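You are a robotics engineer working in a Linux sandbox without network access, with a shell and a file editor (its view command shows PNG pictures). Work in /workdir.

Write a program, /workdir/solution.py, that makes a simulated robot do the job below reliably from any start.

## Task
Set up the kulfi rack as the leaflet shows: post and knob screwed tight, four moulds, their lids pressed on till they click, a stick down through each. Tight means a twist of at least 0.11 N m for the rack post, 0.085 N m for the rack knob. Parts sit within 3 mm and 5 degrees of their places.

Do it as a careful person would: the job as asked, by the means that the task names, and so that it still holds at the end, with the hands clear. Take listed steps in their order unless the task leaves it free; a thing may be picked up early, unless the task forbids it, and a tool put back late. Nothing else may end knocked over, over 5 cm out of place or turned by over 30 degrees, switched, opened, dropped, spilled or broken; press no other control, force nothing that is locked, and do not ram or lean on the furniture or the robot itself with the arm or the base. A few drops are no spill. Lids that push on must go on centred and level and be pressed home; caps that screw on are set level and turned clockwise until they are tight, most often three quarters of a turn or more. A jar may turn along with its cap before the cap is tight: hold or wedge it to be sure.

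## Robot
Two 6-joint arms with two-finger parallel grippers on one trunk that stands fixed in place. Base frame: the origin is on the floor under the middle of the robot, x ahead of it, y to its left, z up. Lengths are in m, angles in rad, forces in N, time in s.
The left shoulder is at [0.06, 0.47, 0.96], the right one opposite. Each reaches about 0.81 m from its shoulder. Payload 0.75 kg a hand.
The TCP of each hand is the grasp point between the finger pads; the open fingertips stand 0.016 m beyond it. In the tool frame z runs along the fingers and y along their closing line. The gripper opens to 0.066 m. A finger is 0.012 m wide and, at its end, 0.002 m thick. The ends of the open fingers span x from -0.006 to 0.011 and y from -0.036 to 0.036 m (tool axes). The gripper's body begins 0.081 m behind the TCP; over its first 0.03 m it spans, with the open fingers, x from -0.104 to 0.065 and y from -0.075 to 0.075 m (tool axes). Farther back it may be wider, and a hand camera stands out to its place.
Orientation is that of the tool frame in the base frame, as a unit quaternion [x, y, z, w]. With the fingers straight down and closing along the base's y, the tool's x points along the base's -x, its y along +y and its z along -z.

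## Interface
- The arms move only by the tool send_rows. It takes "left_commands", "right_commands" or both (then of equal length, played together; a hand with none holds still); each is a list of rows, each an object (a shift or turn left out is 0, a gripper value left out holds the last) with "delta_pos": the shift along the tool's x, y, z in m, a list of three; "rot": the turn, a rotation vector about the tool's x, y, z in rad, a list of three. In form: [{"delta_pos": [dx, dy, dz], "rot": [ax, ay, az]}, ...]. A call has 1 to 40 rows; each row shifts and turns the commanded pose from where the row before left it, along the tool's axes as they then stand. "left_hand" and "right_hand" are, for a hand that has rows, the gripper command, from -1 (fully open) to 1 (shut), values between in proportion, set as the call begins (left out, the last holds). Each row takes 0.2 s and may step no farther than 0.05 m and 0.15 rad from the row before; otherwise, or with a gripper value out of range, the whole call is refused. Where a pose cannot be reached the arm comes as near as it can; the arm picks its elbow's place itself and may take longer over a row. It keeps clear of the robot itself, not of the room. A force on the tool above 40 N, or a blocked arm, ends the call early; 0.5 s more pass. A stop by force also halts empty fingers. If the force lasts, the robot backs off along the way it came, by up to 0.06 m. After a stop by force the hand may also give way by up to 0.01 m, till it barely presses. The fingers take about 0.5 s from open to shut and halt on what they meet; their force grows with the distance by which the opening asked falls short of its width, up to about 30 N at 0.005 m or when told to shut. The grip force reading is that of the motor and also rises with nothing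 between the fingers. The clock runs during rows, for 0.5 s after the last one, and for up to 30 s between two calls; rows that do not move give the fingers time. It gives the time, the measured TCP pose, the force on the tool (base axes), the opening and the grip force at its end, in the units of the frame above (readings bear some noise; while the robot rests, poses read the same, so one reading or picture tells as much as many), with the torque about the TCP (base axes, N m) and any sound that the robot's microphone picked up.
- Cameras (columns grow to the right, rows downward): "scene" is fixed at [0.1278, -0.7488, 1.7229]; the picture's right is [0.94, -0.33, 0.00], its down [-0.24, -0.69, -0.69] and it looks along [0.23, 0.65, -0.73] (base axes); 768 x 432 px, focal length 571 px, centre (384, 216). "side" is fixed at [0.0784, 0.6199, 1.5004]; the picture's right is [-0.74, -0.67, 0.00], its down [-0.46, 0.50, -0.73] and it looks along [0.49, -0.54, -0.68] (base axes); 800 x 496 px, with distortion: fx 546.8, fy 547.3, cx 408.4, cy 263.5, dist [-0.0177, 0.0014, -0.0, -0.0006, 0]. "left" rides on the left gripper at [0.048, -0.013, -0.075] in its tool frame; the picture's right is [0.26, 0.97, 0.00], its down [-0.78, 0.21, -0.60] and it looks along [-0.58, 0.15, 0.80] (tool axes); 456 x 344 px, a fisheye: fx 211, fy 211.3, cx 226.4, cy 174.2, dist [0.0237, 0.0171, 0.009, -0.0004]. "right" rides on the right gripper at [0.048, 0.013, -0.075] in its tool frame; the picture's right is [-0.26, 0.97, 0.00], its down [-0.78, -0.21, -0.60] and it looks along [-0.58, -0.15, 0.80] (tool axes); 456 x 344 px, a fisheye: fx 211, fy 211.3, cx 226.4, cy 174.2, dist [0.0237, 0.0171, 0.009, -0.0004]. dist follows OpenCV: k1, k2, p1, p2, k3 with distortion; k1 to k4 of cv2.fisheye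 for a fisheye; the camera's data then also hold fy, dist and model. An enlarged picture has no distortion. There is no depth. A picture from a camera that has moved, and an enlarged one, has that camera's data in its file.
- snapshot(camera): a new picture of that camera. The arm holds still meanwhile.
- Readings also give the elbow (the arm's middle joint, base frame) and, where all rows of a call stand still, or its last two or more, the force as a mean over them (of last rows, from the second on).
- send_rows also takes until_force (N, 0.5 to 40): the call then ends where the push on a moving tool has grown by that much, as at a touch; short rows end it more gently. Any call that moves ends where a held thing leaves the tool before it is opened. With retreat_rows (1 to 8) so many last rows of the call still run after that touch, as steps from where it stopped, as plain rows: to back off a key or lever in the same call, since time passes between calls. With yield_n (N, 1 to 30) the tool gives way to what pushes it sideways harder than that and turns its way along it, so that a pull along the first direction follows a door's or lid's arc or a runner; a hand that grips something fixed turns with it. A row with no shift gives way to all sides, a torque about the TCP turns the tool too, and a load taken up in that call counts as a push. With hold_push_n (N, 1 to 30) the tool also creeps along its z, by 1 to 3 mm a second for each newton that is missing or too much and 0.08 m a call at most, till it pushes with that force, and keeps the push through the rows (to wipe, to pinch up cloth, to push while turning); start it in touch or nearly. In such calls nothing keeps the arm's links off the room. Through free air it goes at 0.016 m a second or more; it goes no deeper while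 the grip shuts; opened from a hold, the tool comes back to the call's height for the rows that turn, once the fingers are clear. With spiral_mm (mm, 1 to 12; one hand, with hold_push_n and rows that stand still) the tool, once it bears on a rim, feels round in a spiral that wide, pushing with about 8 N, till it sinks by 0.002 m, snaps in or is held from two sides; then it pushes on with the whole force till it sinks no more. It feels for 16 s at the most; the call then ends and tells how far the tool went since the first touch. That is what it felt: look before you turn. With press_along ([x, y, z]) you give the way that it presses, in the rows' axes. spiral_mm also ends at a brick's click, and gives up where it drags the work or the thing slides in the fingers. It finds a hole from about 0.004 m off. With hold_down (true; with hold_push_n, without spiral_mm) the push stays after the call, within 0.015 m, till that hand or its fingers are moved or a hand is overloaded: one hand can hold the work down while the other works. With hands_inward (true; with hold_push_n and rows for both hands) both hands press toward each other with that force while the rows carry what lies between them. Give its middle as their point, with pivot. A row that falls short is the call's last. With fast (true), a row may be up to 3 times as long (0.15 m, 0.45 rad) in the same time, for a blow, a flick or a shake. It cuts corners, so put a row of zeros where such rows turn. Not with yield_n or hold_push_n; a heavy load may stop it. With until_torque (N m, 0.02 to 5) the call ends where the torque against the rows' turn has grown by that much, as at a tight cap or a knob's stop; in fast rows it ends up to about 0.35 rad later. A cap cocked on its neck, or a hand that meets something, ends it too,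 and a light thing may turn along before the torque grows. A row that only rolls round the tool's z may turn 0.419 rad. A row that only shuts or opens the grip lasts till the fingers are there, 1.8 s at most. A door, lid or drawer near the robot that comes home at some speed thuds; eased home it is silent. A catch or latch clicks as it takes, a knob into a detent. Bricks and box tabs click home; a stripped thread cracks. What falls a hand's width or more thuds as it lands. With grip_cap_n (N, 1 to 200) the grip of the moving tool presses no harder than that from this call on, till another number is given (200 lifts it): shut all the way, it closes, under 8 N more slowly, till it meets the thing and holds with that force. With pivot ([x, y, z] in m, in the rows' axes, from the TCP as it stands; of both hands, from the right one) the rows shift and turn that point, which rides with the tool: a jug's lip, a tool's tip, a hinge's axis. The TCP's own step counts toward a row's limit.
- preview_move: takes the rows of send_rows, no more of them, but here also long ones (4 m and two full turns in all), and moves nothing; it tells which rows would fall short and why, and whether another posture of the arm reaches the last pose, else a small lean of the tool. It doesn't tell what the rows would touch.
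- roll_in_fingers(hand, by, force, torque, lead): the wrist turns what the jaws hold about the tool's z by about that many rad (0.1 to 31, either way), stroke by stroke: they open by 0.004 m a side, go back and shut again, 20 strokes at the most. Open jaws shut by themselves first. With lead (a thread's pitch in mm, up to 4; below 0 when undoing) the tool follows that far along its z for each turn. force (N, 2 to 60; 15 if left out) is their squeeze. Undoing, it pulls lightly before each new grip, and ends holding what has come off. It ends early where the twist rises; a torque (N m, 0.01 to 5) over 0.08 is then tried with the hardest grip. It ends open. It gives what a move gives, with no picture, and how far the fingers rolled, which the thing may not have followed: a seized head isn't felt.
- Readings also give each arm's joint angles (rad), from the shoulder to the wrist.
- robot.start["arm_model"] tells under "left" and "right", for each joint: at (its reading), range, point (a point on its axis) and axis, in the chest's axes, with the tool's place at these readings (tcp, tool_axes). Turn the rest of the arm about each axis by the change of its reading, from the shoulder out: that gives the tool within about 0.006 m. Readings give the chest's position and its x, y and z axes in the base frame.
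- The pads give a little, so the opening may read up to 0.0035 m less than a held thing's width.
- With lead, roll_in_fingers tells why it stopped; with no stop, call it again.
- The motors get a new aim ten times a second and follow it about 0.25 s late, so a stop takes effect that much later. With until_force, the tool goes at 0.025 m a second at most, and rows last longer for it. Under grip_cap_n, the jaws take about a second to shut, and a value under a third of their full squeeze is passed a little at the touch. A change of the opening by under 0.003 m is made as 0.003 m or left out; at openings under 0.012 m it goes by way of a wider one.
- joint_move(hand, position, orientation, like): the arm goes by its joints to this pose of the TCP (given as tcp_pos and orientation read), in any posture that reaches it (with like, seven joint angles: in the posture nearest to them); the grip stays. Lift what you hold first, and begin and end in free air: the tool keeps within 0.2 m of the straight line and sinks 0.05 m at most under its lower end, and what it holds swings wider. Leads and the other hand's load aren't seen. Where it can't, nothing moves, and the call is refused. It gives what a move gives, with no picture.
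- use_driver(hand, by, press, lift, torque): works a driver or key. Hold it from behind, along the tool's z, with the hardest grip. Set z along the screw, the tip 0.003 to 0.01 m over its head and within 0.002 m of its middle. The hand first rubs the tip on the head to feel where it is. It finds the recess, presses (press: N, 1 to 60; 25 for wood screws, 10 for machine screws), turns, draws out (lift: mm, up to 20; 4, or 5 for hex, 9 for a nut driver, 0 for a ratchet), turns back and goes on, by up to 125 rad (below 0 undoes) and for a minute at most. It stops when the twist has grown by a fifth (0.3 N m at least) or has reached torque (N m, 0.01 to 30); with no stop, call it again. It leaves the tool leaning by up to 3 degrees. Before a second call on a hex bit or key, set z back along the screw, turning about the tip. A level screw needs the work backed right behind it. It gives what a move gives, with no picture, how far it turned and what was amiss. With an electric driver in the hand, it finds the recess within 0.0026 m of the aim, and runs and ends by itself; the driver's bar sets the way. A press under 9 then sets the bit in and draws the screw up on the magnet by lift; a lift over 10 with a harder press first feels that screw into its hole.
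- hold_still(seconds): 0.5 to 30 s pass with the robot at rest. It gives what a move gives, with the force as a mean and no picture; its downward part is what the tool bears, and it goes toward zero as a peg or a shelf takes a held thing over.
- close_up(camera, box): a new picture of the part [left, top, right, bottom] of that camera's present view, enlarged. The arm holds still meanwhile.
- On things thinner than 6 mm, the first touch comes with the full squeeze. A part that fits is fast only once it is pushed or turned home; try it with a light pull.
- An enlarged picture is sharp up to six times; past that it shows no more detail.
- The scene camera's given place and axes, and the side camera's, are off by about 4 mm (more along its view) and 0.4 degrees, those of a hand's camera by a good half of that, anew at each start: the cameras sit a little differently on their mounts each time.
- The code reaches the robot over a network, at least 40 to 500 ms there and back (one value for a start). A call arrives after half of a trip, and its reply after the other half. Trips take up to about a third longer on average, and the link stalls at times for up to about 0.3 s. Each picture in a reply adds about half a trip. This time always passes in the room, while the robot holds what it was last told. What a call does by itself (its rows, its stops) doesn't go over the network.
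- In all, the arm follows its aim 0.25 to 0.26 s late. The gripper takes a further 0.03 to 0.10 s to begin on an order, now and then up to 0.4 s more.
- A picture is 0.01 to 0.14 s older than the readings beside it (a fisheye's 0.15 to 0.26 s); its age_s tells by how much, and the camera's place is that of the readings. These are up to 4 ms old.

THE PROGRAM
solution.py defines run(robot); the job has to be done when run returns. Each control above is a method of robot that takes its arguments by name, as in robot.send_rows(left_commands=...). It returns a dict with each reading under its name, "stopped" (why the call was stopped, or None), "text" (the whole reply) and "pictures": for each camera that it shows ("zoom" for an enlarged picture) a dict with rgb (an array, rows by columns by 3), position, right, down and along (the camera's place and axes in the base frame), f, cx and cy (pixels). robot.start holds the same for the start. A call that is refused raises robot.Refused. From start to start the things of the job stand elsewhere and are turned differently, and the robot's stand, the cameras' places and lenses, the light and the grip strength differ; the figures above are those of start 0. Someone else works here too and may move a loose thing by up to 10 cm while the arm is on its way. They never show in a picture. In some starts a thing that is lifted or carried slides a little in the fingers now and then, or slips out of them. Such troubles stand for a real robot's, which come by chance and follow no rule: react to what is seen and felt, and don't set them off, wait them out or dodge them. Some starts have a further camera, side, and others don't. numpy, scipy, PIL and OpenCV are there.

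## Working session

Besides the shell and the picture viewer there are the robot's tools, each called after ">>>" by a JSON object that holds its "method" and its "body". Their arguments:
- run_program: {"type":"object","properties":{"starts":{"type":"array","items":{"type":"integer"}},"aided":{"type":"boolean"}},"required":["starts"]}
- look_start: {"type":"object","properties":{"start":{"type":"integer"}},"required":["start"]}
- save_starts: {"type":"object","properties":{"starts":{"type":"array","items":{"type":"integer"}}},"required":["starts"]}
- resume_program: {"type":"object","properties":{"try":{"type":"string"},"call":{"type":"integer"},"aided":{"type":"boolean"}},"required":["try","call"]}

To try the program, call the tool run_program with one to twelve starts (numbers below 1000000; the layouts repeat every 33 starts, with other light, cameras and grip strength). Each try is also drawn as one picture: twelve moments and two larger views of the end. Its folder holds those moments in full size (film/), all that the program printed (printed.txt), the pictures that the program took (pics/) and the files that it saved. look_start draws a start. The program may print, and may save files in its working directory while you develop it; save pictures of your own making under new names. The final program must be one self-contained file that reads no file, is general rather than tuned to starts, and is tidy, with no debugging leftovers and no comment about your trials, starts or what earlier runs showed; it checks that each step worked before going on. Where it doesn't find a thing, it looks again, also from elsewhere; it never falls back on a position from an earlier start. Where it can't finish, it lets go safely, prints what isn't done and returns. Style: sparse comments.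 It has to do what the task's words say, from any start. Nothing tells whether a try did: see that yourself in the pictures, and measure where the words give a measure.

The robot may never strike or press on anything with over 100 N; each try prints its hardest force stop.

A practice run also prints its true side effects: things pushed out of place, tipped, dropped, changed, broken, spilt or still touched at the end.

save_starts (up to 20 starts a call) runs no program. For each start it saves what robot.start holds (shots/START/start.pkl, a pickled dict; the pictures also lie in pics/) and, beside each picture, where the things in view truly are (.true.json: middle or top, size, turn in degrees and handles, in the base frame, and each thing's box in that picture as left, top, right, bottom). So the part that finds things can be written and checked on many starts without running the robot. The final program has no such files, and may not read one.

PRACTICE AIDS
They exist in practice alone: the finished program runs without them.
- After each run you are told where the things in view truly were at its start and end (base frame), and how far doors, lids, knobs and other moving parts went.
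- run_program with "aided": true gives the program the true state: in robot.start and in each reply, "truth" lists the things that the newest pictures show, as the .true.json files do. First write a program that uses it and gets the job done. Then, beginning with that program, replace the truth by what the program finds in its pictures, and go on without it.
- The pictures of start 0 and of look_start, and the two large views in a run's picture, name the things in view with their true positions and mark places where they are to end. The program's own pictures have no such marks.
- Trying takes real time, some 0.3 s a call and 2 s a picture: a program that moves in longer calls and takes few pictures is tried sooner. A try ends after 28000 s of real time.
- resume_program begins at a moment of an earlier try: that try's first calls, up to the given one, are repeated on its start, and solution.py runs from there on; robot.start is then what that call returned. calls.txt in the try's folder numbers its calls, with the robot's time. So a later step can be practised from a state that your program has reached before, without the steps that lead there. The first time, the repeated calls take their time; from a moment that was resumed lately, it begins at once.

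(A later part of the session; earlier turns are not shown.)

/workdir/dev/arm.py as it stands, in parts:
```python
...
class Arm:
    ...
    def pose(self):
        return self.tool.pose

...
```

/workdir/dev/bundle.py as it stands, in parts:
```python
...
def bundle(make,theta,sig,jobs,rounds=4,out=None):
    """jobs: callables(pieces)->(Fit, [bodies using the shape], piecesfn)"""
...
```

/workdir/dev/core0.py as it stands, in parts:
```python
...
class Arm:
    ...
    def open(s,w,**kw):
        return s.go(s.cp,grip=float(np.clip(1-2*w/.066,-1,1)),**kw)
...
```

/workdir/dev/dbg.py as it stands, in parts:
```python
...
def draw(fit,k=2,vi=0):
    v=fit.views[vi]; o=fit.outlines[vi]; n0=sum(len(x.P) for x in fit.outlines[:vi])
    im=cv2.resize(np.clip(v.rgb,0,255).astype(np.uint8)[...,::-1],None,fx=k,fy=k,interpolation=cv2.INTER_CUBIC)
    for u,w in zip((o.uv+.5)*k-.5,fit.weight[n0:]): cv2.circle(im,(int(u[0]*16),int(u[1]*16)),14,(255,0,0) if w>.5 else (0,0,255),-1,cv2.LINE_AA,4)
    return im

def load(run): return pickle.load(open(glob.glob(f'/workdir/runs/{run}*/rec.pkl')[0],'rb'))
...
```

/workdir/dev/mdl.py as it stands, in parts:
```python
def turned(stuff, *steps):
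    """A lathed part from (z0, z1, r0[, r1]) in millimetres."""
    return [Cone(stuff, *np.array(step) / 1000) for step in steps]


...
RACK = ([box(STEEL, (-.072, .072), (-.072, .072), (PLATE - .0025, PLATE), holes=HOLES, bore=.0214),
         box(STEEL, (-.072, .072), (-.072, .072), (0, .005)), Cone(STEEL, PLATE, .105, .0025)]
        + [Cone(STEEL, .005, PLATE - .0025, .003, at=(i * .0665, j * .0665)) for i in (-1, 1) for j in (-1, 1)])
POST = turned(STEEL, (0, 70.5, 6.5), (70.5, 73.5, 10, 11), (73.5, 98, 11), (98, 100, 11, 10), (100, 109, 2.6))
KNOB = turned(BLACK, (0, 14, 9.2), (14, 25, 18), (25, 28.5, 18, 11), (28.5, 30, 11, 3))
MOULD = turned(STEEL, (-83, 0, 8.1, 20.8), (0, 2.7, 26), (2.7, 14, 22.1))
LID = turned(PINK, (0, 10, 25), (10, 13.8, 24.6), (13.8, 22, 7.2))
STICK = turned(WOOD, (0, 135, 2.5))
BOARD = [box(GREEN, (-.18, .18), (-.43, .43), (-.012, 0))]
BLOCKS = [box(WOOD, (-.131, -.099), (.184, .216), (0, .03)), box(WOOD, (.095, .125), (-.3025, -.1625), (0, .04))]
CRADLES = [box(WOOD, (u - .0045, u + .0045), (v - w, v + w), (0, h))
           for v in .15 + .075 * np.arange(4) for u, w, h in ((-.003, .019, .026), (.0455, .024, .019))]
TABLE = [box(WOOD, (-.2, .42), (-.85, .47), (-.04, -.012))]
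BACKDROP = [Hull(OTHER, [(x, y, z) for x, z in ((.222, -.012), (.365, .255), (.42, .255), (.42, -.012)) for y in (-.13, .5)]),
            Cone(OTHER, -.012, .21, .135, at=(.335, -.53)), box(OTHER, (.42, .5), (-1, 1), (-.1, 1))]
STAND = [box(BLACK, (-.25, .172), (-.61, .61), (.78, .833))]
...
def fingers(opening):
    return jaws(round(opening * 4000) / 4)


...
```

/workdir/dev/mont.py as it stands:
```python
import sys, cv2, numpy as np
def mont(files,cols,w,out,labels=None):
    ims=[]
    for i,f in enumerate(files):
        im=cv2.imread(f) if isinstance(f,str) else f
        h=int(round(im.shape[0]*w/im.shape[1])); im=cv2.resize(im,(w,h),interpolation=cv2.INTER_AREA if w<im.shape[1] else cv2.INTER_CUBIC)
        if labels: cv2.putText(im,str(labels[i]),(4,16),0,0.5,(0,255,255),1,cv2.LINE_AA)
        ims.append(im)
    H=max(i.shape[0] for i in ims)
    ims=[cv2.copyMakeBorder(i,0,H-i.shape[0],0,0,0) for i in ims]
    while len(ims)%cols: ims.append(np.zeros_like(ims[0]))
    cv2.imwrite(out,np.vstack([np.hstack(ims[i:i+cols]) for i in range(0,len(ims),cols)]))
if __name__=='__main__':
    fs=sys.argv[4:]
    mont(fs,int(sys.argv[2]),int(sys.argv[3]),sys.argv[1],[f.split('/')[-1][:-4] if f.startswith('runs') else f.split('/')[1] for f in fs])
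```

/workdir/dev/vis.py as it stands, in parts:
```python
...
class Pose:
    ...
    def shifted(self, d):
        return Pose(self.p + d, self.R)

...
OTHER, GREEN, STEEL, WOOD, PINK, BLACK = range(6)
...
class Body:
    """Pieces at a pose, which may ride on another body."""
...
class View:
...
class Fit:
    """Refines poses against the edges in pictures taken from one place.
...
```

>>> {"method": "run_program", "body": {"starts": [12], "aided": true}}

```text
start 12: the program ran to its end; ended at 504 s after 277 calls; force stops 0; side effects: none; picture: runs/014_start12/film.png
truly, at the start (base frame, m): kulfi mould middle [0.436, 0.03, 0.775], turned -90.0 degrees; bamboo stick middle [0.529, -0.3, 0.809], turned -90.0 degrees; kulfi mould middle [0.436, 0.105, 0.775], turned -90.0 degrees; bamboo stick middle [0.529, -0.335, 0.809], turned -90.0 degrees; kulfi mould middle [0.436, 0.18, 0.775], turned -90.0 degrees; bamboo stick middle [0.529, -0.37, 0.809], turned -90.0 degrees; kulfi mould middle [0.436, 0.255, 0.775], turned -90.0 degrees; bamboo stick middle [0.529, -0.405, 0.809], turned -90.0 degrees; rack post middle [0.304, 0.08, 0.796], turned -90.0 degrees; rack knob middle [0.28, 0.262, 0.757], turned 83.0 degrees; mould lid middle [0.43, -0.46, 0.753], turned 113.0 degrees; mould lid middle [0.394, -0.365, 0.753], turned 91.0 degrees; mould lid middle [0.593, -0.113, 0.753], turned 70.0 degrees; mould lid middle [0.581, -0.324, 0.753], turned 62.0 degrees; kulfi rack middle [0.469, -0.12, 0.794], turned -90.0 degrees; green parts board middle [0.419, -0.12, 0.756], turned -90.0 degrees
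truly, at the end (base frame, m): kulfi mould middle [0.436, 0.03, 0.775], turned -90.0 degrees; bamboo stick middle [0.529, -0.3, 0.809], turned -90.0 degrees; kulfi mould middle [0.436, 0.105, 0.775], turned -90.0 degrees; bamboo stick middle [0.529, -0.335, 0.809], turned -90.0 degrees; kulfi mould middle [0.436, 0.18, 0.775], turned -90.0 degrees; bamboo stick middle [0.529, -0.37, 0.809], turned -90.0 degrees; kulfi mould middle [0.436, 0.255, 0.775], turned -90.0 degrees; bamboo stick middle [0.529, -0.405, 0.809], turned -90.0 degrees; rack post middle [0.334, -0.09, 0.893], turned 44.0 degrees; rack knob middle [0.357, -0.281, 0.757], turned -118.0 degrees; mould lid middle [0.43, -0.46, 0.753], turned 113.0 degrees; mould lid middle [0.394, -0.365, 0.753], turned 91.0 degrees; mould lid middle [0.593, -0.113, 0.753], turned 70.0 degrees; mould lid middle [0.581, -0.324, 0.753], turned 62.0 degrees; kulfi rack middle [0.334, -0.09, 0.794], turned 94.0 degrees; green parts board middle [0.419, -0.12, 0.756], turned -90.0 degrees
```

```bash
cd /workdir; cut -c1-200 runs/014*/log.txt | tail -n +40 | grep -v ' send ' | head -150
```

```text
pic 9 l  [0 -0.1 0.1] [0.1 0 -0.1] 826 0.53 (post <[305.5 80.0 786.6] z[-0.032 0.006 0.999]> 126 0.37)
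  go miss [1 0 -3 1 1 0] q [-1.11 0.74 1.03 -0.01 0.69 0.03]
pic 10 l  [0.9 0 2.5] [0.3 0.1 0] 544 0.7 (post <[336.6 -90.6 881.4] z[-0.003 0.004 1.0]> 110 0.52)
  go miss [-1 0 0 0 -7 1] q [1.43 0.16 2.12 -1.25 0.76 1.94]
pic 11 r  [-0.3 1.1 0.9] [0 -0.1 0] 867 0.67
pic 12 l  [0 0 -1.1] [0 0 0.1] 350 0.65 (post <[335.6 -89.5 856.1] z[0.005 -0.009 1.0]> 109 0.57)
pic 13 r zoom [-0.2 0.1 -0.8] [0 -0.2 0.1] 386 0.68 (post <[335.0 -89.3 856.1] z[0.004 -0.008 1.0]> 71 0.64)
pic 14 l  [0 0 -0.2] [0 0 0.1] 354 0.67 (post <[337.0 -91.2 855.4] z[-0.002 -0.0 1.0]> 113 0.57)
pic 15 r zoom [0.2 -0.2 -0.3] [0 0 0] 384 0.68 (post <[336.6 -91.3 855.3] z[-0.003 0.001 1.0]> 76 0.64)
over [0.8 -0.3 8.9] [-0.003 0.001 1]
pic 16 l  [0.2 0.3 0.1] [0 0 0] 365 0.68 (post <[337.0 -90.4 851.5] z[-0.001 -0.003 1.0]> 111 0.58)
pic 17 r zoom [0.1 0 -0.1] [0 0 0] 391 0.68 (post <[336.4 -90.4 851.2] z[-0.002 -0.001 1.0]> 85 0.65)
over [0.64 0.67 4.81] [-0.002 -0.001 1]
pic 18 l  [-0.2 0 -0.2] [0 0 0] 351 0.67 (post <[337.8 -90.4 853.0] z[-0.0 -0.007 1.0]> 111 0.59)
pic 19 r zoom [0.3 0.1 0.2] [0 0 0] 393 0.68 (post <[337.4 -90.4 853.0] z[-0.002 -0.005 1.0]> 80 0.66)
over [1.59 0.62 6.63] [-0.002 -0.005 1]
pic 20 l  [0 -0.3 0] [0 0 0] 371 0.68 (post <[336.8 -91.3 850.7] z[0.001 -0.004 1.0]> 112 0.59)
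pic 21 r zoom [0 0 0] [0 0 0] 392 0.69 (post <[336.2 -91.2 850.5] z[0.0 -0.002 1.0]> 86 0.64)
over [0.4 -0.21 4.13] [0 -0.002 1]
foot [-1.1 -0.5 7.5]
foot [-0.8 -1.5 4.13]
pic 22 l  [-0.1 0.6 0] [0 0 0] 394 0.69 (post <[336.0 -91.0 842.9] z[-0.0 -0.004 1.0]> 120 0.6)
pic 23 r zoom [-0.2 0.4 -0.1] [0 0 0] 391 0.67 (post <[335.5 -91.2 842.8] z[-0.002 -0.004 1.0]> 103 0.67)
foot [-0.34 -0.18 4.75]
pic 24 l  [-0.7 -0.4 0.3] [0.1 0 -0.1] 676 0.65
TRUE (post [0.336, -0.091, 0.897] -141 0) (knob [0.28, 0.262, 0.757] 83 0) (rack [0.336, -0.091, 0.794] -91 0)
  go miss [0 1 1 1 -3 -1] q [-0.21 -0.29 1.98 0.01 1.27 -0.04]
  go miss [0 1 -3 -1 0 -1] q [0.94 0.6 1.12 0 1.43 0]
pic 25 r  [0.9 -2.1 -0.4] [0.4 0 0] 937 0.68 (rack <[335.4 -92.0 741.4] z[-0.001 0.002 1.0]> 362 0.69) (post <[335.4 -91.5 842.3] z[-0.001 -0.002 1.0]> 76 0.63)
pic 26 r  [-0.1 0 0.3] [0 0 0] 884 0.68
TRUE (post [0.336, -0.091, 0.897] -141 0) (knob [0.28, 0.262, 0.757] 83 0) (rack [0.336, -0.091, 0.794] -91 0)
 . 180 r roll -2.4 -2.397 [335.2 -90 929.9] lag [0 0 -6] F [2 3 3] Tz -0.02 op 42 0
 . 184 r roll 1.2 1.185 {'until_torque': 0.2} [335.1 -90.1 929.4] lag [0 0 -7] F [2 1 2] Tz 0.04 op 20.6 32
 . 186 r roll 1.2 1.203 {'until_torque': 0.2} [335.8 -90.6 929.3] lag [1 0 -7] F [0 -2 0] Tz 0.04 op 20.6 32
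 . 188 r roll 1.2 1.2 {'until_torque': 0.2} [336.5 -91.4 929] lag [1 -1 -7] F [2 2 3] Tz 0.03 op 20.6 32
 . 190 r roll 1.2 1.203 {'until_torque': 0.2} [335.9 -90.9 928.9] lag [0 -1 -7] F [0 -1 2] Tz 0.04 op 20.6 32
TRUE (post [0.334, -0.091, 0.896] -55 0) (knob [0.28, 0.262, 0.757] 83 0) (rack [0.334, -0.091, 0.794] -92 0)
 . 196 r roll -4.75 -4.733 [335.4 -90.7 928.4] lag [0 -1 -7] F [-2 -4 0] Tz 0 op 41.6 0
 . 200 r roll 1.2 1.187 {'until_torque': 0.2} [334.5 -90.7 928.2] lag [-1 0 -7] F [1 1 2] Tz 0.02 op 20.6 32
 . 202 r roll 1.2 1.201 {'until_torque': 0.2} [334.3 -90.8 928] lag [-1 0 -7] F [3 4 3] Tz 0.03 op 20.6 32
 . 204 r roll 1.2 1.202 {'until_torque': 0.2} [334.5 -90.8 927.9] lag [-1 0 -7] F [-3 -2 0] Tz 0.03 op 20.6 32
 . 206 r roll 1.2 1.194 {'until_torque': 0.2} [334.9 -90.3 927.6] lag [-1 0 -7] F [0 0 2] Tz 0.02 op 20.6 32
TRUE (post [0.334, -0.092, 0.895] 31 0) (knob [0.28, 0.262, 0.757] 83 0) (rack [0.334, -0.092, 0.794] -92 0)
 . 211 r roll -4.8 -4.781 [334.9 -90 927.6] lag [-1 0 -7] F [-2 -2 -1] Tz -0.03 op 41.6 0
 . 215 r roll 1.2 1.189 {'until_torque': 0.2} [334.9 -90.7 927.4] lag [0 0 -7] F [-1 -1 3] Tz 0.05 op 21 32
 . 217 r roll 1.2 1.197 {'until_torque': 0.2} [334.4 -90.7 927.2] lag [-1 0 -7] F [-1 -2 1] Tz 0.05 op 21 32
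 . 219 r roll 1.2 1.203 {'until_torque': 0.2} [334.3 -90.5 927.1] lag [-1 0 -7] F [2 2 3] Tz 0.02 op 21 33
 . 221 r roll 1.2 1.199 {'until_torque': 0.2} [334.5 -90.5 926.9] lag [-1 0 -7] F [1 -1 1] Tz 0.01 op 21 32
TRUE (post [0.334, -0.092, 0.894] 117 0) (knob [0.28, 0.262, 0.757] 83 0) (rack [0.334, -0.092, 0.794] -92 0)
 . 227 r roll -4.8 -4.793 [334.4 -90.6 926.9] lag [-1 0 -7] F [2 2 1] Tz -0.01 op 42 0
 . 231 r roll 1.2 1.191 {'until_torque': 0.2} [334.5 -91.1 926.7] lag [-1 -1 -7] F [2 0 1] Tz 0.04 op 20.6 32
 . 233 r roll 1.2 1.197 {'until_torque': 0.2} [334.2 -91.2 926.5] lag [-1 -1 -7] F [2 2 2] Tz 0.03 op 20.6 32
 . 234 r roll 1.2 1.201 {'until_torque': 0.2} [334.3 -91 926.4] lag [-1 0 -7] F [1 0 0] Tz 0.03 op 20.6 32
 . 236 r roll 1.2 1.197 {'until_torque': 0.2} [334.7 -90.6 926.4] lag [-1 0 -7] F [2 3 2] Tz -0.01 op 20.6 32
TRUE (post [0.334, -0.092, 0.894] -158 0) (knob [0.28, 0.262, 0.757] 83 0) (rack [0.334, -0.092, 0.794] -92 0)
 . 242 r roll -4.8 -4.788 [335 -90.6 926.5] lag [-1 0 -7] F [-2 -4 0] Tz -0.05 op 41.6 0
 . 246 r roll 1.2 1.186 {'until_torque': 0.2} [334.8 -91.1 926.4] lag [-1 -1 -7] F [-1 -1 0] Tz 0.06 op 20.6 32
 . 248 r roll 1.2 1.2 {'until_torque': 0.2} [334.2 -91.2 926.1] lag [-1 -1 -7] F [2 2 1] Tz 0.04 op 20.6 32
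 . 250 r roll 1.2 1.199 {'until_torque': 0.2} [334 -91.2 926.1] lag [-1 -1 -6] F [0 0 0] Tz 0.01 op 20.6 32
 . 252 r roll 1.2 1.202 {'until_torque': 0.2} [334.2 -91 925.9] lag [-1 -1 -6] F [-1 -1 1] Tz 0.04 op 20.6 32
TRUE (post [0.333, -0.093, 0.893] -73 0) (knob [0.28, 0.262, 0.757] 83 0) (rack [0.333, -0.093, 0.794] -93 0)
 . 257 r roll -4.8 -4.779 [334.3 -91 925.7] lag [-1 -1 -7] F [1 2 1] Tz 0.03 op 41.6 0
 . 261 r roll 1.2 1.19 {'until_torque': 0.2} [333.9 -90.9 925.5] lag [-2 0 -7] F [0 0 0] Tz 0.04 op 20.6 33
 . 264 r roll 1.2 1.192 {'until_torque': 0.2} [333.6 -91.3 925.5] lag [-2 -1 -6] F [-4 -8 -1] Tz 0.22 op 20.6 32
 . 266 r roll 1.2 1.19 {'until_torque': 0.2} [333.7 -90.5 925.4] lag [-2 0 -6] F [5 7 3] Tz 0.28 op 20.6 32
 . 268 r roll 1.2 1.198 {'until_torque': 0.2} [333.9 -89.9 925.5] lag [-2 0 -6] F [2 3 2] Tz 0.3 op 20.6 32
TRUE (post [0.333, -0.091, 0.893] 43 0) (knob [0.28, 0.262, 0.757] 83 0) (rack [0.333, -0.091, 0.794] 93 0)
 . 274 r roll -4.8 -4.784 [334.2 -90.3 925.2] lag [-1 0 -6] F [0 0 -2] Tz 0.01 op 41.6 0
 . 276 r roll 2.4 2.375 [333.6 -91.3 925.5] lag [-2 -1 -6] F [3 5 2] Tz 0.04 op 41.6 0
pic 33 r  [0.6 -1.5 -0.1] [0.2 0 0] 932 0.68 (rack <[332.9 -92.5 741.3] z[0.001 0.003 1.0]> 367 0.71) (post <[333.2 -92.1 838.6] z[-0.001 -0.004 1.0]> 74 0.66)
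  go miss [0 -2 -4 2 -1 -3] q [0.21 -0.29 1.98 -0.01 1.27 0.04]
plan knob [inf, 2.2, 1.5, 1.9, 3.8]
  go miss [0 0 -2 3 4 -1] q [-0.35 0.56 1.97 -0.73 1.07 2.51]
pic 34 l  [-1.4 1.9 0.2] [0.5 0.2 0] 262 0.64 (knob <[278.8 261.4 742.2] z[-0.0 -0.0 1.0]> 69 0.76)
pic 35 l  [-0.2 0.8 0.3] [0 -0.1 0.1] 180 0.56 (knob <[278.5 262.2 742.5] z[-0.0 -0.0 1.0]> 82 0.56)
at grasp [0.059 0.004 -0.191 0.815 0.594 -0.454]
pic 36 l  [0.1 0.1 0.5] [0.2 0 0] 230 0.6 (knob <[281.3 265.5 793.2] z[-0.036 0.041 0.999]> 60 0.68)
  go miss [0 0 -4 13 7 -1] q [-1.05 0.74 0.94 -0.29 0.81 0.36]
pic 37 l  [0 -2.7 1.4] [0.2 0 0.1] 535 0.7 (knob <[333.0 -93.9 983.8] z[0.067 -0.016 0.998]> 62 0.64)
  go miss [0 -1 -3 -1 -8 -6] q [1.44 -0.03 1.94 -0.94 0.94 1.49]
pic 38 r  [-0.4 -0.4 0.6] [0.3 0 0.1] 681 0.61
pic 39 l  [-0.1 -0.1 -0.3] [0 0 0] 157 0.58 (knob <[334.2 -92.9 960.9] z[-0.002 -0.004 1.0]> 71 0.68)
pic 40 r zoom [0.3 0.1 0.2] [0 0 0] 207 0.24 (knob <[333.9 -92.3 961.2] z[-0.002 -0.004 1.0]> 54 0.17)
pic 41 l  [0.3 0.1 -0.3] [0 0 0] 163 0.6 (knob <[334.5 -92.8 955.1] z[0.004 -0.004 1.0]> 69 0.67)
pic 42 r zoom [0 0.2 0] [0 0 0] 216 0.26 (knob <[334.0 -92.1 955.2] z[0.007 -0.012 1.0]> 61 0.15)
over [0.8 0.4 7.7] [0.007 -0.012 1]
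pic 43 l  [-0.1 -0.3 -0.1] [0 0 0] 158 0.59 (knob <[334.0 -92.5 954.6] z[-0.001 0.004 1.0]> 67 0.66)
pic 44 r zoom [0.4 0.2 0] [0 0 0] 216 0.25 (knob <[333.8 -91.9 954.9] z[-0.002 0.004 1.0]> 61 0.16)
over [0.6 0.6 7.4] [-0.002 0.004 1]
pic 45 l  [0.1 -0.2 0.1] [0 0 0] 156 0.61 (knob <[334.2 -93.5 951.9] z[0.012 0.005 1.0]> 66 0.67)
pic 46 r zoom [0.3 0.1 -0.1] [0 0 0] 228 0.32 (knob <[336.4 -98.1 949.4] z[0.007 0.008 1.0]> 86 0.34)
over [3.28 -5.66 1.85] [0.007 0.008 1]
pic 47 l  [-1.1 -1.5 0.2] [0 0 0] 157 0.58 (knob <[331.8 -91.9 954.4] z[0.015 -0.034 0.999]> 67 0.62)
pic 48 r zoom [-0.1 0.7 0] [0 0 0] 234 0.23 (knob <[331.5 -92.3 953.7] z[0.016 -0.034 0.999]> 90 0.33)
over [-1.64 0.19 6.11] [0.016 -0.034 0.999]
foot [-1.3 -1.2 10.1]
foot [-1 -2.3 10.1]
pic 49 l  [0.2 -0.1 0] [0 0 0] 169 0.56 (knob <[333.1 -93.3 950.0] z[-0.006 0.009 1.0]> 73 0.62)
pic 50 r zoom [0.1 0 0] [0 0 0] 220 0.24 (knob <[333.5 -94.5 949.0] z[-0.006 0.005 1.0]> 87 0.4)
foot [0.4 -2 10.4]
pic 51 l  [-0.9 -0.3 1.1] [0.2 0 0.2] 499 0.61
TRUE (post [0.334, -0.089, 0.893] 44 0) (knob [0.357, -0.281, 0.757] -118 180) (rack [0.334, -0.089, 0.794] 94 0)
  go miss [1 -2 1 4 -2 4] q [-0.21 -0.29 1.98 0.01 1.27 -0.04]
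  go miss [0 -1 -3 8 1 2] q [0.94 0.57 1.02 0 1.54 0]
pic 52 r  [-0.2 -1 -0.6] [0.1 0 -0.1] 964 0.61 (rack <[333.8 -90.5 741.5] z[0.002 0.004 1.0]> 296 0.63) (knob <[334.5 -90.0 942.8] z[0.001 0.002 1.0]> 59 0)
pic 53 r  [0.2 -0.2 0.6] [0 0.1 0] 941 0.63
TRUE (post [0.334, -0.089, 0.893] 44 0) (knob [0.357, -0.281, 0.757] -118 180) (rack [0.334, -0.089, 0.794] 94 0)
 . 398 r roll -2.4 -2.391 [334 -89.2 967.3] lag [0 0 0] F [2 3 4] Tz -0.01 op 55.6 0
 . 402 r roll 1.2 1.192 {'until_torque': 0.2} [333.7 -89.9 966.1] lag [0 0 -1] F [1 1 2] Tz 0.02 op 0 26
 . 404 r roll 1.2 1.195 {'until_torque': 0.2} [333.4 -89.9 965.8] lag [0 0 -1] F [3 4 3] Tz 0 op 0 25
 . 406 r roll 1.2 1.201 {'until_torque': 0.2} [333.6 -89.8 965.6] lag [0 0 -1] F [0 2 3] Tz 0 op 0 25
 . 408 r roll 1.2 1.197 {'until_torque': 0.2} [333.6 -89.5 965.5] lag [0 0 -1] F [-1 -1 1] Tz -0.01 op 0 25
TRUE (post [0.334, -0.089, 0.893] 44 0) (knob [0.357, -0.281, 0.757] -118 180) (rack [0.334, -0.089, 0.794] 94 0)
 . 413 r roll -4.75 -4.731 [333.7 -89.6 965] lag [0 0 -2] F [-1 -1 1] Tz -0.05 op 56 0
 . 418 r roll 1.2 1.194 {'until_torque': 0.2} [333.3 -89.6 964.5] lag [0 0 -2] F [-3 -4 -1] Tz 0.04 op 0 25
 . 420 r roll 1.2 1.192 {'until_torque': 0.2} [333 -89.2 964.5] lag [-1 1 -2] F [-4 -5 -2] Tz 0.01 op 0 25
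 . 421 r roll 1.2 1.201 {'until_torque': 0.2} [332.4 -90.1 964.3] lag [-1 0 -2] F [0 2 2] Tz 0.04 op 0 25
 . 423 r roll 1.2 1.202 {'until_torque': 0.2} [333 -89.7 964.3] lag [-1 0 -2] F [-2 -2 -1] Tz 0 op 0 25
TRUE (post [0.334, -0.089, 0.893] 44 0) (knob [0.357, -0.281, 0.757] -118 180) (rack [0.334, -0.089, 0.794] 94 0)
 . 430 r roll -4.8 -4.796 [333 -89.3 964.4] lag [-1 0 -2] F [-2 -2 -1] Tz 0.04 op 56 0
 . 433 r roll 1.2 1.19 {'until_torque': 0.2} [333.3 -89.3 964.2] lag [0 0 -2] F [1 3 3] Tz -0.03 op 0 24
 . 435 r roll 1.2 1.204 {'until_torque': 0.2} [333.1 -89.3 964.1] lag [-1 1 -2] F [-1 1 1] Tz 0.03 op 0 25
 . 437 r roll 1.2 1.196 {'until_torque': 0.2} [333.3 -89.4 963.9] lag [-1 0 -2] F [3 3 4] Tz 0.03 op 0 25
 . 439 r roll 1.2 1.197 {'until_torque': 0.2} [333.4 -88.8 963.6] lag [-1 1 -2] F [4 7 5] Tz 0.04 op 0 25
TRUE (post [0.334, -0.089, 0.893] 44 0) (knob [0.357, -0.281, 0.757] -118 180) (rack [0.334, -0.089, 0.794] 94 0)
 . 445 r roll -4.79 -4.778 [333.3 -89.7 963.2] lag [-1 0 -2] F [-7 -9 -3] Tz 0 op 56.3 0
 . 449 r roll 1.2 1.188 {'until_torque': 0.2} [333.7 -89.3 963.8] lag [0 0 -1] F [3 4 3] Tz 0 op 0 25
 . 451 r roll 1.2 1.198 {'until_torque': 0.2} [332.9 -89.9 963.8] lag [-1 0 -1] F [-1 -2 0] Tz 0 op 0 25
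 . 453 r roll 1.2 1.2 {'until_torque': 0.2} [333.3 -89.2 963.7] lag [-1 1 -1] F [3 4 3] Tz 0.02 op 0 25
 . 455 r roll 1.2 1.199 {'until_torque': 0.2} [332.9 -88.9 963.7] lag [-1 1 -1] F [-3 -4 -1] Tz 0.04 op 0 25
TRUE (post [0.334, -0.089, 0.893] 44 0) (knob [0.357, -0.281, 0.757] -118 180) (rack [0.334, -0.089, 0.794] 94 0)
 . 461 r roll -4.8 -4.785 [333.8 -89.4 963.5] lag [0 0 -1] F [4 4 2] Tz -0.03 op 56.3 0
 . 465 r roll 1.2 1.185 {'until_torque': 0.2} [333.3 -89.2 963.7] lag [0 1 -1] F [-2 -2 0] Tz 0.03 op 0 23
 . 467 r roll 1.2 1.209 {'until_torque': 0.2} [333.1 -89.3 963.8] lag [-1 1 0] F [-2 -2 0] Tz 0.05 op 0 23
 . 469 r roll 1.2 1.194 {'until_torque': 0.2} [333.3 -89.4 963.7] lag [-1 0 0] F [3 3 3] Tz 0.01 op 0 23
 . 471 r roll 1.2 1.201 {'until_torque': 0.2} [333.4 -89.1 963.7] lag [-1 0 0] F [-3 -3 -2] Tz 0.02 op 0 23
TRUE (post [0.334, -0.089, 0.893] 44 0) (knob [0.357, -0.281, 0.757] -118 180) (rack [0.334, -0.089, 0.794] 94 0)
 . 477 r roll -4.8 -4.795 [333.3 -89.3 963.2] lag [-1 0 0] F [0 0 0] Tz -0.06 op 56 0
 . 481 r roll 1.2 1.194 {'until_torque': 0.2} [332.9 -89.3 964.1] lag [-1 0 1] F [-4 -3 0] Tz 0.08 op 0 25
 . 483 r roll 1.2 1.197 {'until_torque': 0.2} [332.8 -89.6 964] lag [-1 0 1] F [2 2 3] Tz -0.01 op 0 25
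 . 485 r roll 1.2 1.206 {'until_torque': 0.2} [333 -89.2 963.8] lag [-1 1 1] F [1 3 2] Tz -0.01 op 0 26
 . 487 r roll 1.2 1.196 {'until_torque': 0.2} [333.2 -89.1 963.8] lag [-1 0 1] F [1 2 3] Tz -0.01 op 0 25
TRUE (post [0.334, -0.09, 0.893] 44 0) (knob [0.357, -0.281, 0.757] -118 180) (rack [0.334, -0.09, 0.794] 94 0)
 . 494 r roll -4.8 -4.796 [333.2 -89.4 964.2] lag [-1 0 1] F [-3 -5 -2] Tz -0.01 op 56.3 0
 . 496 r roll 2.4 2.384 [333 -89.6 964.3] lag [-1 0 1] F [1 3 2] Tz 0.02 op 56.3 0
pic 60 r  [0 -0.3 0.1] [0.1 0 -0.1] 1003 0.64 (rack <[333.7 -90.6 741.4] z[0.003 0.005 1.0]> 309 0.72) (knob <[336.7 -89.7 939.1] z[0.002 0.002 1.0]> 66 0.06)
  go miss [1 -1 -7 -2 8 -2] q [0.21 -0.29 1.98 -0.01 1.27 0.04]
```

```bash
cd /workdir; python3 dev/dbg.py 014 '[15,42,44,46,45,50]' 3 456
```

```text
(no output)
```

View /tmp/a.png

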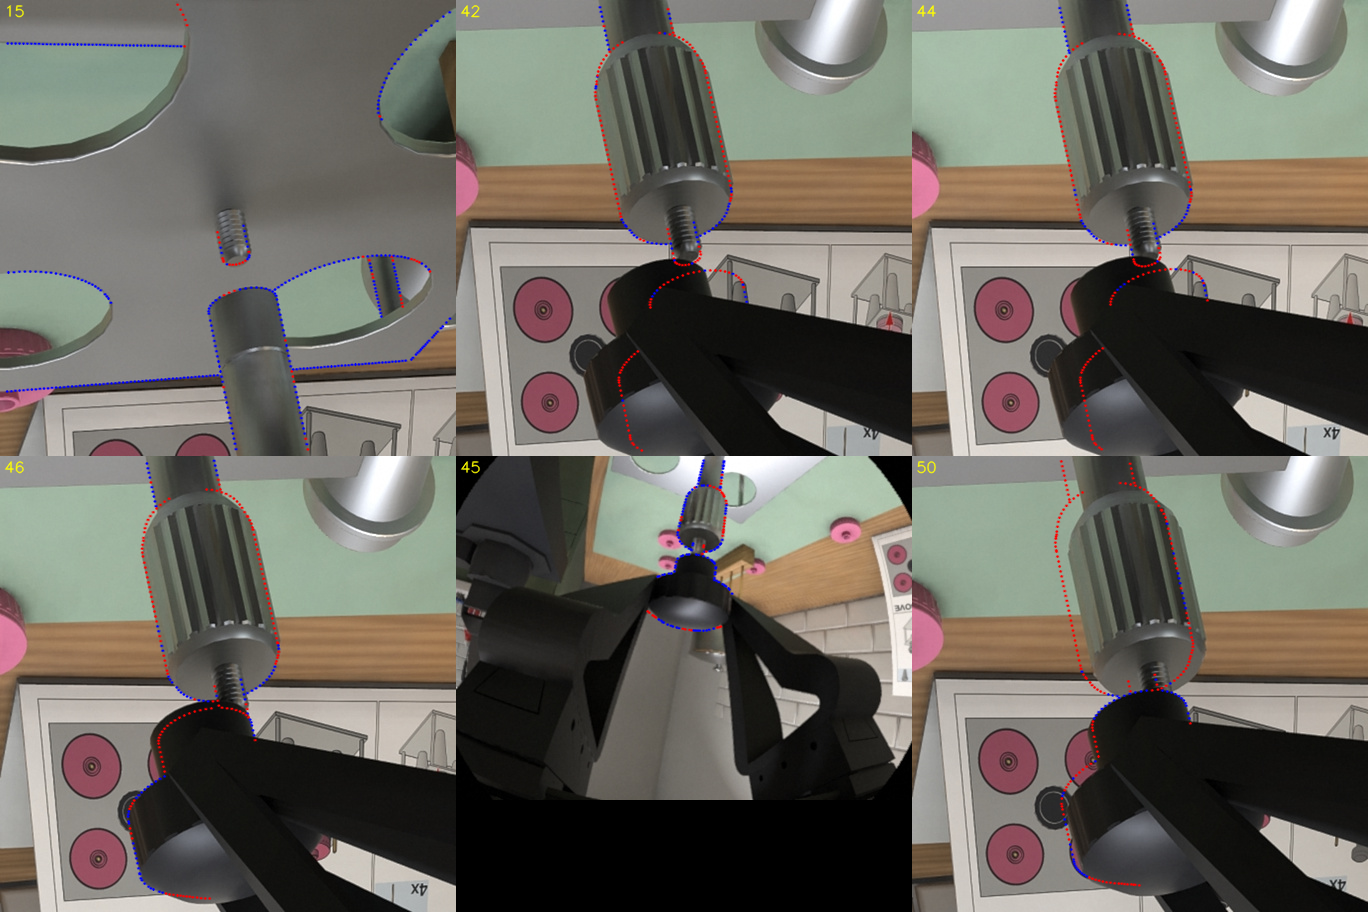

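```bash
cd /workdir; cat dev/bundle.py; cat dev/t9.py | head -12
```

```text
exec(open('/workdir/dev/dbg.py').read())
def bundle(make,theta,sig,jobs,rounds=4,out=None):
    """jobs: callables(pieces)->(Fit, [bodies using the shape], piecesfn)"""
    names=list(theta); th=np.array([theta[k] for k in names],float); sg=np.array([sig.get(k,sig['*']) for k in names]); th0=th.copy()
    for it in range(rounds):
        H=np.diag(1/sg**2); g=(th0-th)/sg**2; fits=[]
        for job in jobs:
            f,bs=job(lambda t=th,**k:make(dict(zip(names,t)),**k)); fits.append(f)
            Js=[]
            for o in f.outlines:
                eye=f.camera.pose.p; J=np.zeros((len(o.P),len(th)))
                def pts(t):
                    L=[]
                    for i in f.traced:
                        b=f.bodies[i]; pcs=make(dict(zip(names,t)),**bs[b]) if b in bs else b.pieces
                        L.append(b.pose@joined([p.edges(b.pose.inv@eye) for p in pcs])[0])
                    return np.vstack(L)
                P0=pts(th)
                if len(P0)<=o.keep.max() or np.abs(P0[o.keep]-o.P).max()>.002: print('skip'); Js.append(J); continue
                for k in range(len(th)):
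                    t=th.copy(); t[k]+=1e-5; P1=pts(t)
                    if P1.shape==P0.shape: J[:,k]=((P1-P0)[o.keep]*o.gain).sum(1)/1e-5
                Js.append(J)
            Js=np.vstack(Js); w=f.weight/1.**2; Jp=f.J
            A=(Jp.T*w)@Jp+np.eye(Jp.shape[1]); Bm=(Jp.T*w)@Js; K=np.linalg.solve(A,Bm)
            H+=(Js.T*w)@Js-Bm.T@K; g+=(Js.T*w)@f.miss-K.T@((Jp.T*w)@f.miss-f.x)
        th=th+np.linalg.solve(H,g)
    print({k:f'{v:.2f}±{s:.2f}' for k,v,s in zip(names,th,np.sqrt(np.diag(np.linalg.inv(H))))},[round(f.weight.mean(),2) for f in fits])
    return fits
exec(open('/workdir/dev/bundle.py').read())
D=pickle.load(open('runs/007_start25/rec.pkl','rb'))['rec']
m=lambda st,*a,**k:Cone(st,*[x/1000 for x in a],**k)
def job(i,name,idx=0,shift=(0,0,0)):
    def j(mk):
        r=D[i]; W=world(25); b=[w for w in W if w.name==name][idx]; b.pieces=mk(); b.pose=b.pose.shifted(shift); cam=Body('cam',[],Pose(*r['eye']))
        hand=Body('hand',[finger(-1,r['op']),finger(1,r['op'])],Pose(*r['hand']))
        return Fit([View(r['pic'])],cam,W+[hand],{b:np.diag([.0015]*3+[.004]*3)},[b]),{b:{}}
    return j
S=(-.002,-.001,0); ims=[]
F=bundle(lambda t:[m(STEEL,0,t['a'],t['rs']),m(STEEL,t['a'],t['b'],t['rc'],t['rh']),m(STEEL,t['b'],t['c'],t['rh']),m(STEEL,t['c'],t['d'],t['rh'],t['rc']),m(STEEL,t['d'],109,t['rt'])],
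  dict(a=70,b=72,c=98,d=100,rs=7,rc=9.5,rh=11,rt=2.5),{'*':2,'rh':.1},[job(5,'post'),job(6,'post')]); ims.append(draw(F[0],1))
```

```bash
cd /workdir; cat >> dev/dbg.py <<'E'
SHAPES=dict(board=BOARD,blocks=BLOCKS,rack=RACK,table=TABLE,cradles=CRADLES,backdrop=BACKDROP,stand=STAND,post=POST,knob=KNOB,mould=MOULD,lid=LID,stick=STICK)
def view(r): return View({**r['pic'],'rgb':cv2.imdecode(r['pic']['rgb'],1)[...,::-1]})
def scene(r,otherop=.03):
    W=[]
    for n,p,R in r['bodies']:
        pc=SHAPES.get(n) or (fingers(r['op']) if n=='fingers' else fingers(otherop)[:2] if n=='tips' else fingers(otherop)[2:] if n=='hand' else None)
        if pc: W.append(Body(n,pc,Pose(p,R)))
    return W,Body('camera',[],Pose(*r['eye']))
E
cat > dev/s1.py <<'E'
exec(open('/workdir/dev/bundle.py').read())
D=load('014')['rec']
def job(i,name,shift=(0,0,0),op=.0343,s=.0015):
    def j(mk):
        r=D[i]; W,cam=scene(r,op); b=[w for w in W if w.name==name][0]; b.pieces=mk(); b.pose=b.pose.shifted(shift)
        for w in W:
            if w.name in('tips','hand'): w.pose=w.pose.shifted(np.array(shift)*.3)
        return Fit([view(r)],cam,W,{b:np.diag([s,s,s]+[.004 if name=='post' else .02]*3)},[b]),{b:{}}
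    return j
ims=[]
F=bundle(lambda t:turned(STEEL,(0,t['a'],t['rs']),(t['a'],t['b'],t['rs'],t['rh']),(t['b'],t['c'],t['rh']),(t['c'],100,t['rh'],t['rc']),(100,t['e'],t['rt']),(t['e'],t['f'],t['rt'],t['rp'])),
  dict(a=70,b=74,c=98,rs=6.5,rc=9.5,rh=10.7,rt=2.5,e=107.5,f=109,rp=1.5),{'*':1.5},[job(i,'post') for i in(13,17,23,40,42,46,38,39,45,51)]); ims+=[draw(F[4],1),draw(F[1],1)]
sh=(.003,-.006,0)
F=bundle(lambda t:turned(BLACK,(0,t['a'],t['rs']),(t['a'],t['b'],t['rh']),(t['b'],t['c'],t['rh'],t['rc']),(t['c'],30,t['rc'],3)),
  dict(a=14,b=25,c=28.5,rs=10,rh=18,rc=11),{'*':1.5},[job(i,'knob',sh) for i in(40,42,44)]+[job(i,'knob') for i in (34,35)]); ims+=[draw(F[1],1),draw(F[4],2)[:456,200:656]]
mont(ims,4,456,'/tmp/a.png')
E
python3 dev/s1.py
```

```text
{'a': '70.24±0.21', 'b': '74.33±0.15', 'c': '97.49±0.16', 'rs': '6.58±0.02', 'rc': '9.94±0.11', 'rh': '11.33±0.05', 'rt': '2.49±0.04', 'e': '108.12±0.17', 'f': '108.97±0.22', 'rp': '1.93±0.23'} [np.float64(0.69), np.float64(0.69), np.float64(0.71), np.float64(0.44), np.float64(0.4), np.float64(0.39), np.float64(0.52), np.float64(0.58), np.float64(0.58), np.float64(0.59)]
{'a': '14.86±0.12', 'b': '25.45±0.16', 'c': '28.50±1.50', 'rs': '9.84±0.05', 'rh': '17.89±0.09', 'rc': '11.00±1.50'} [np.float64(0.35), np.float64(0.66), np.float64(0.61), np.float64(0.81), np.float64(0.68)]
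```

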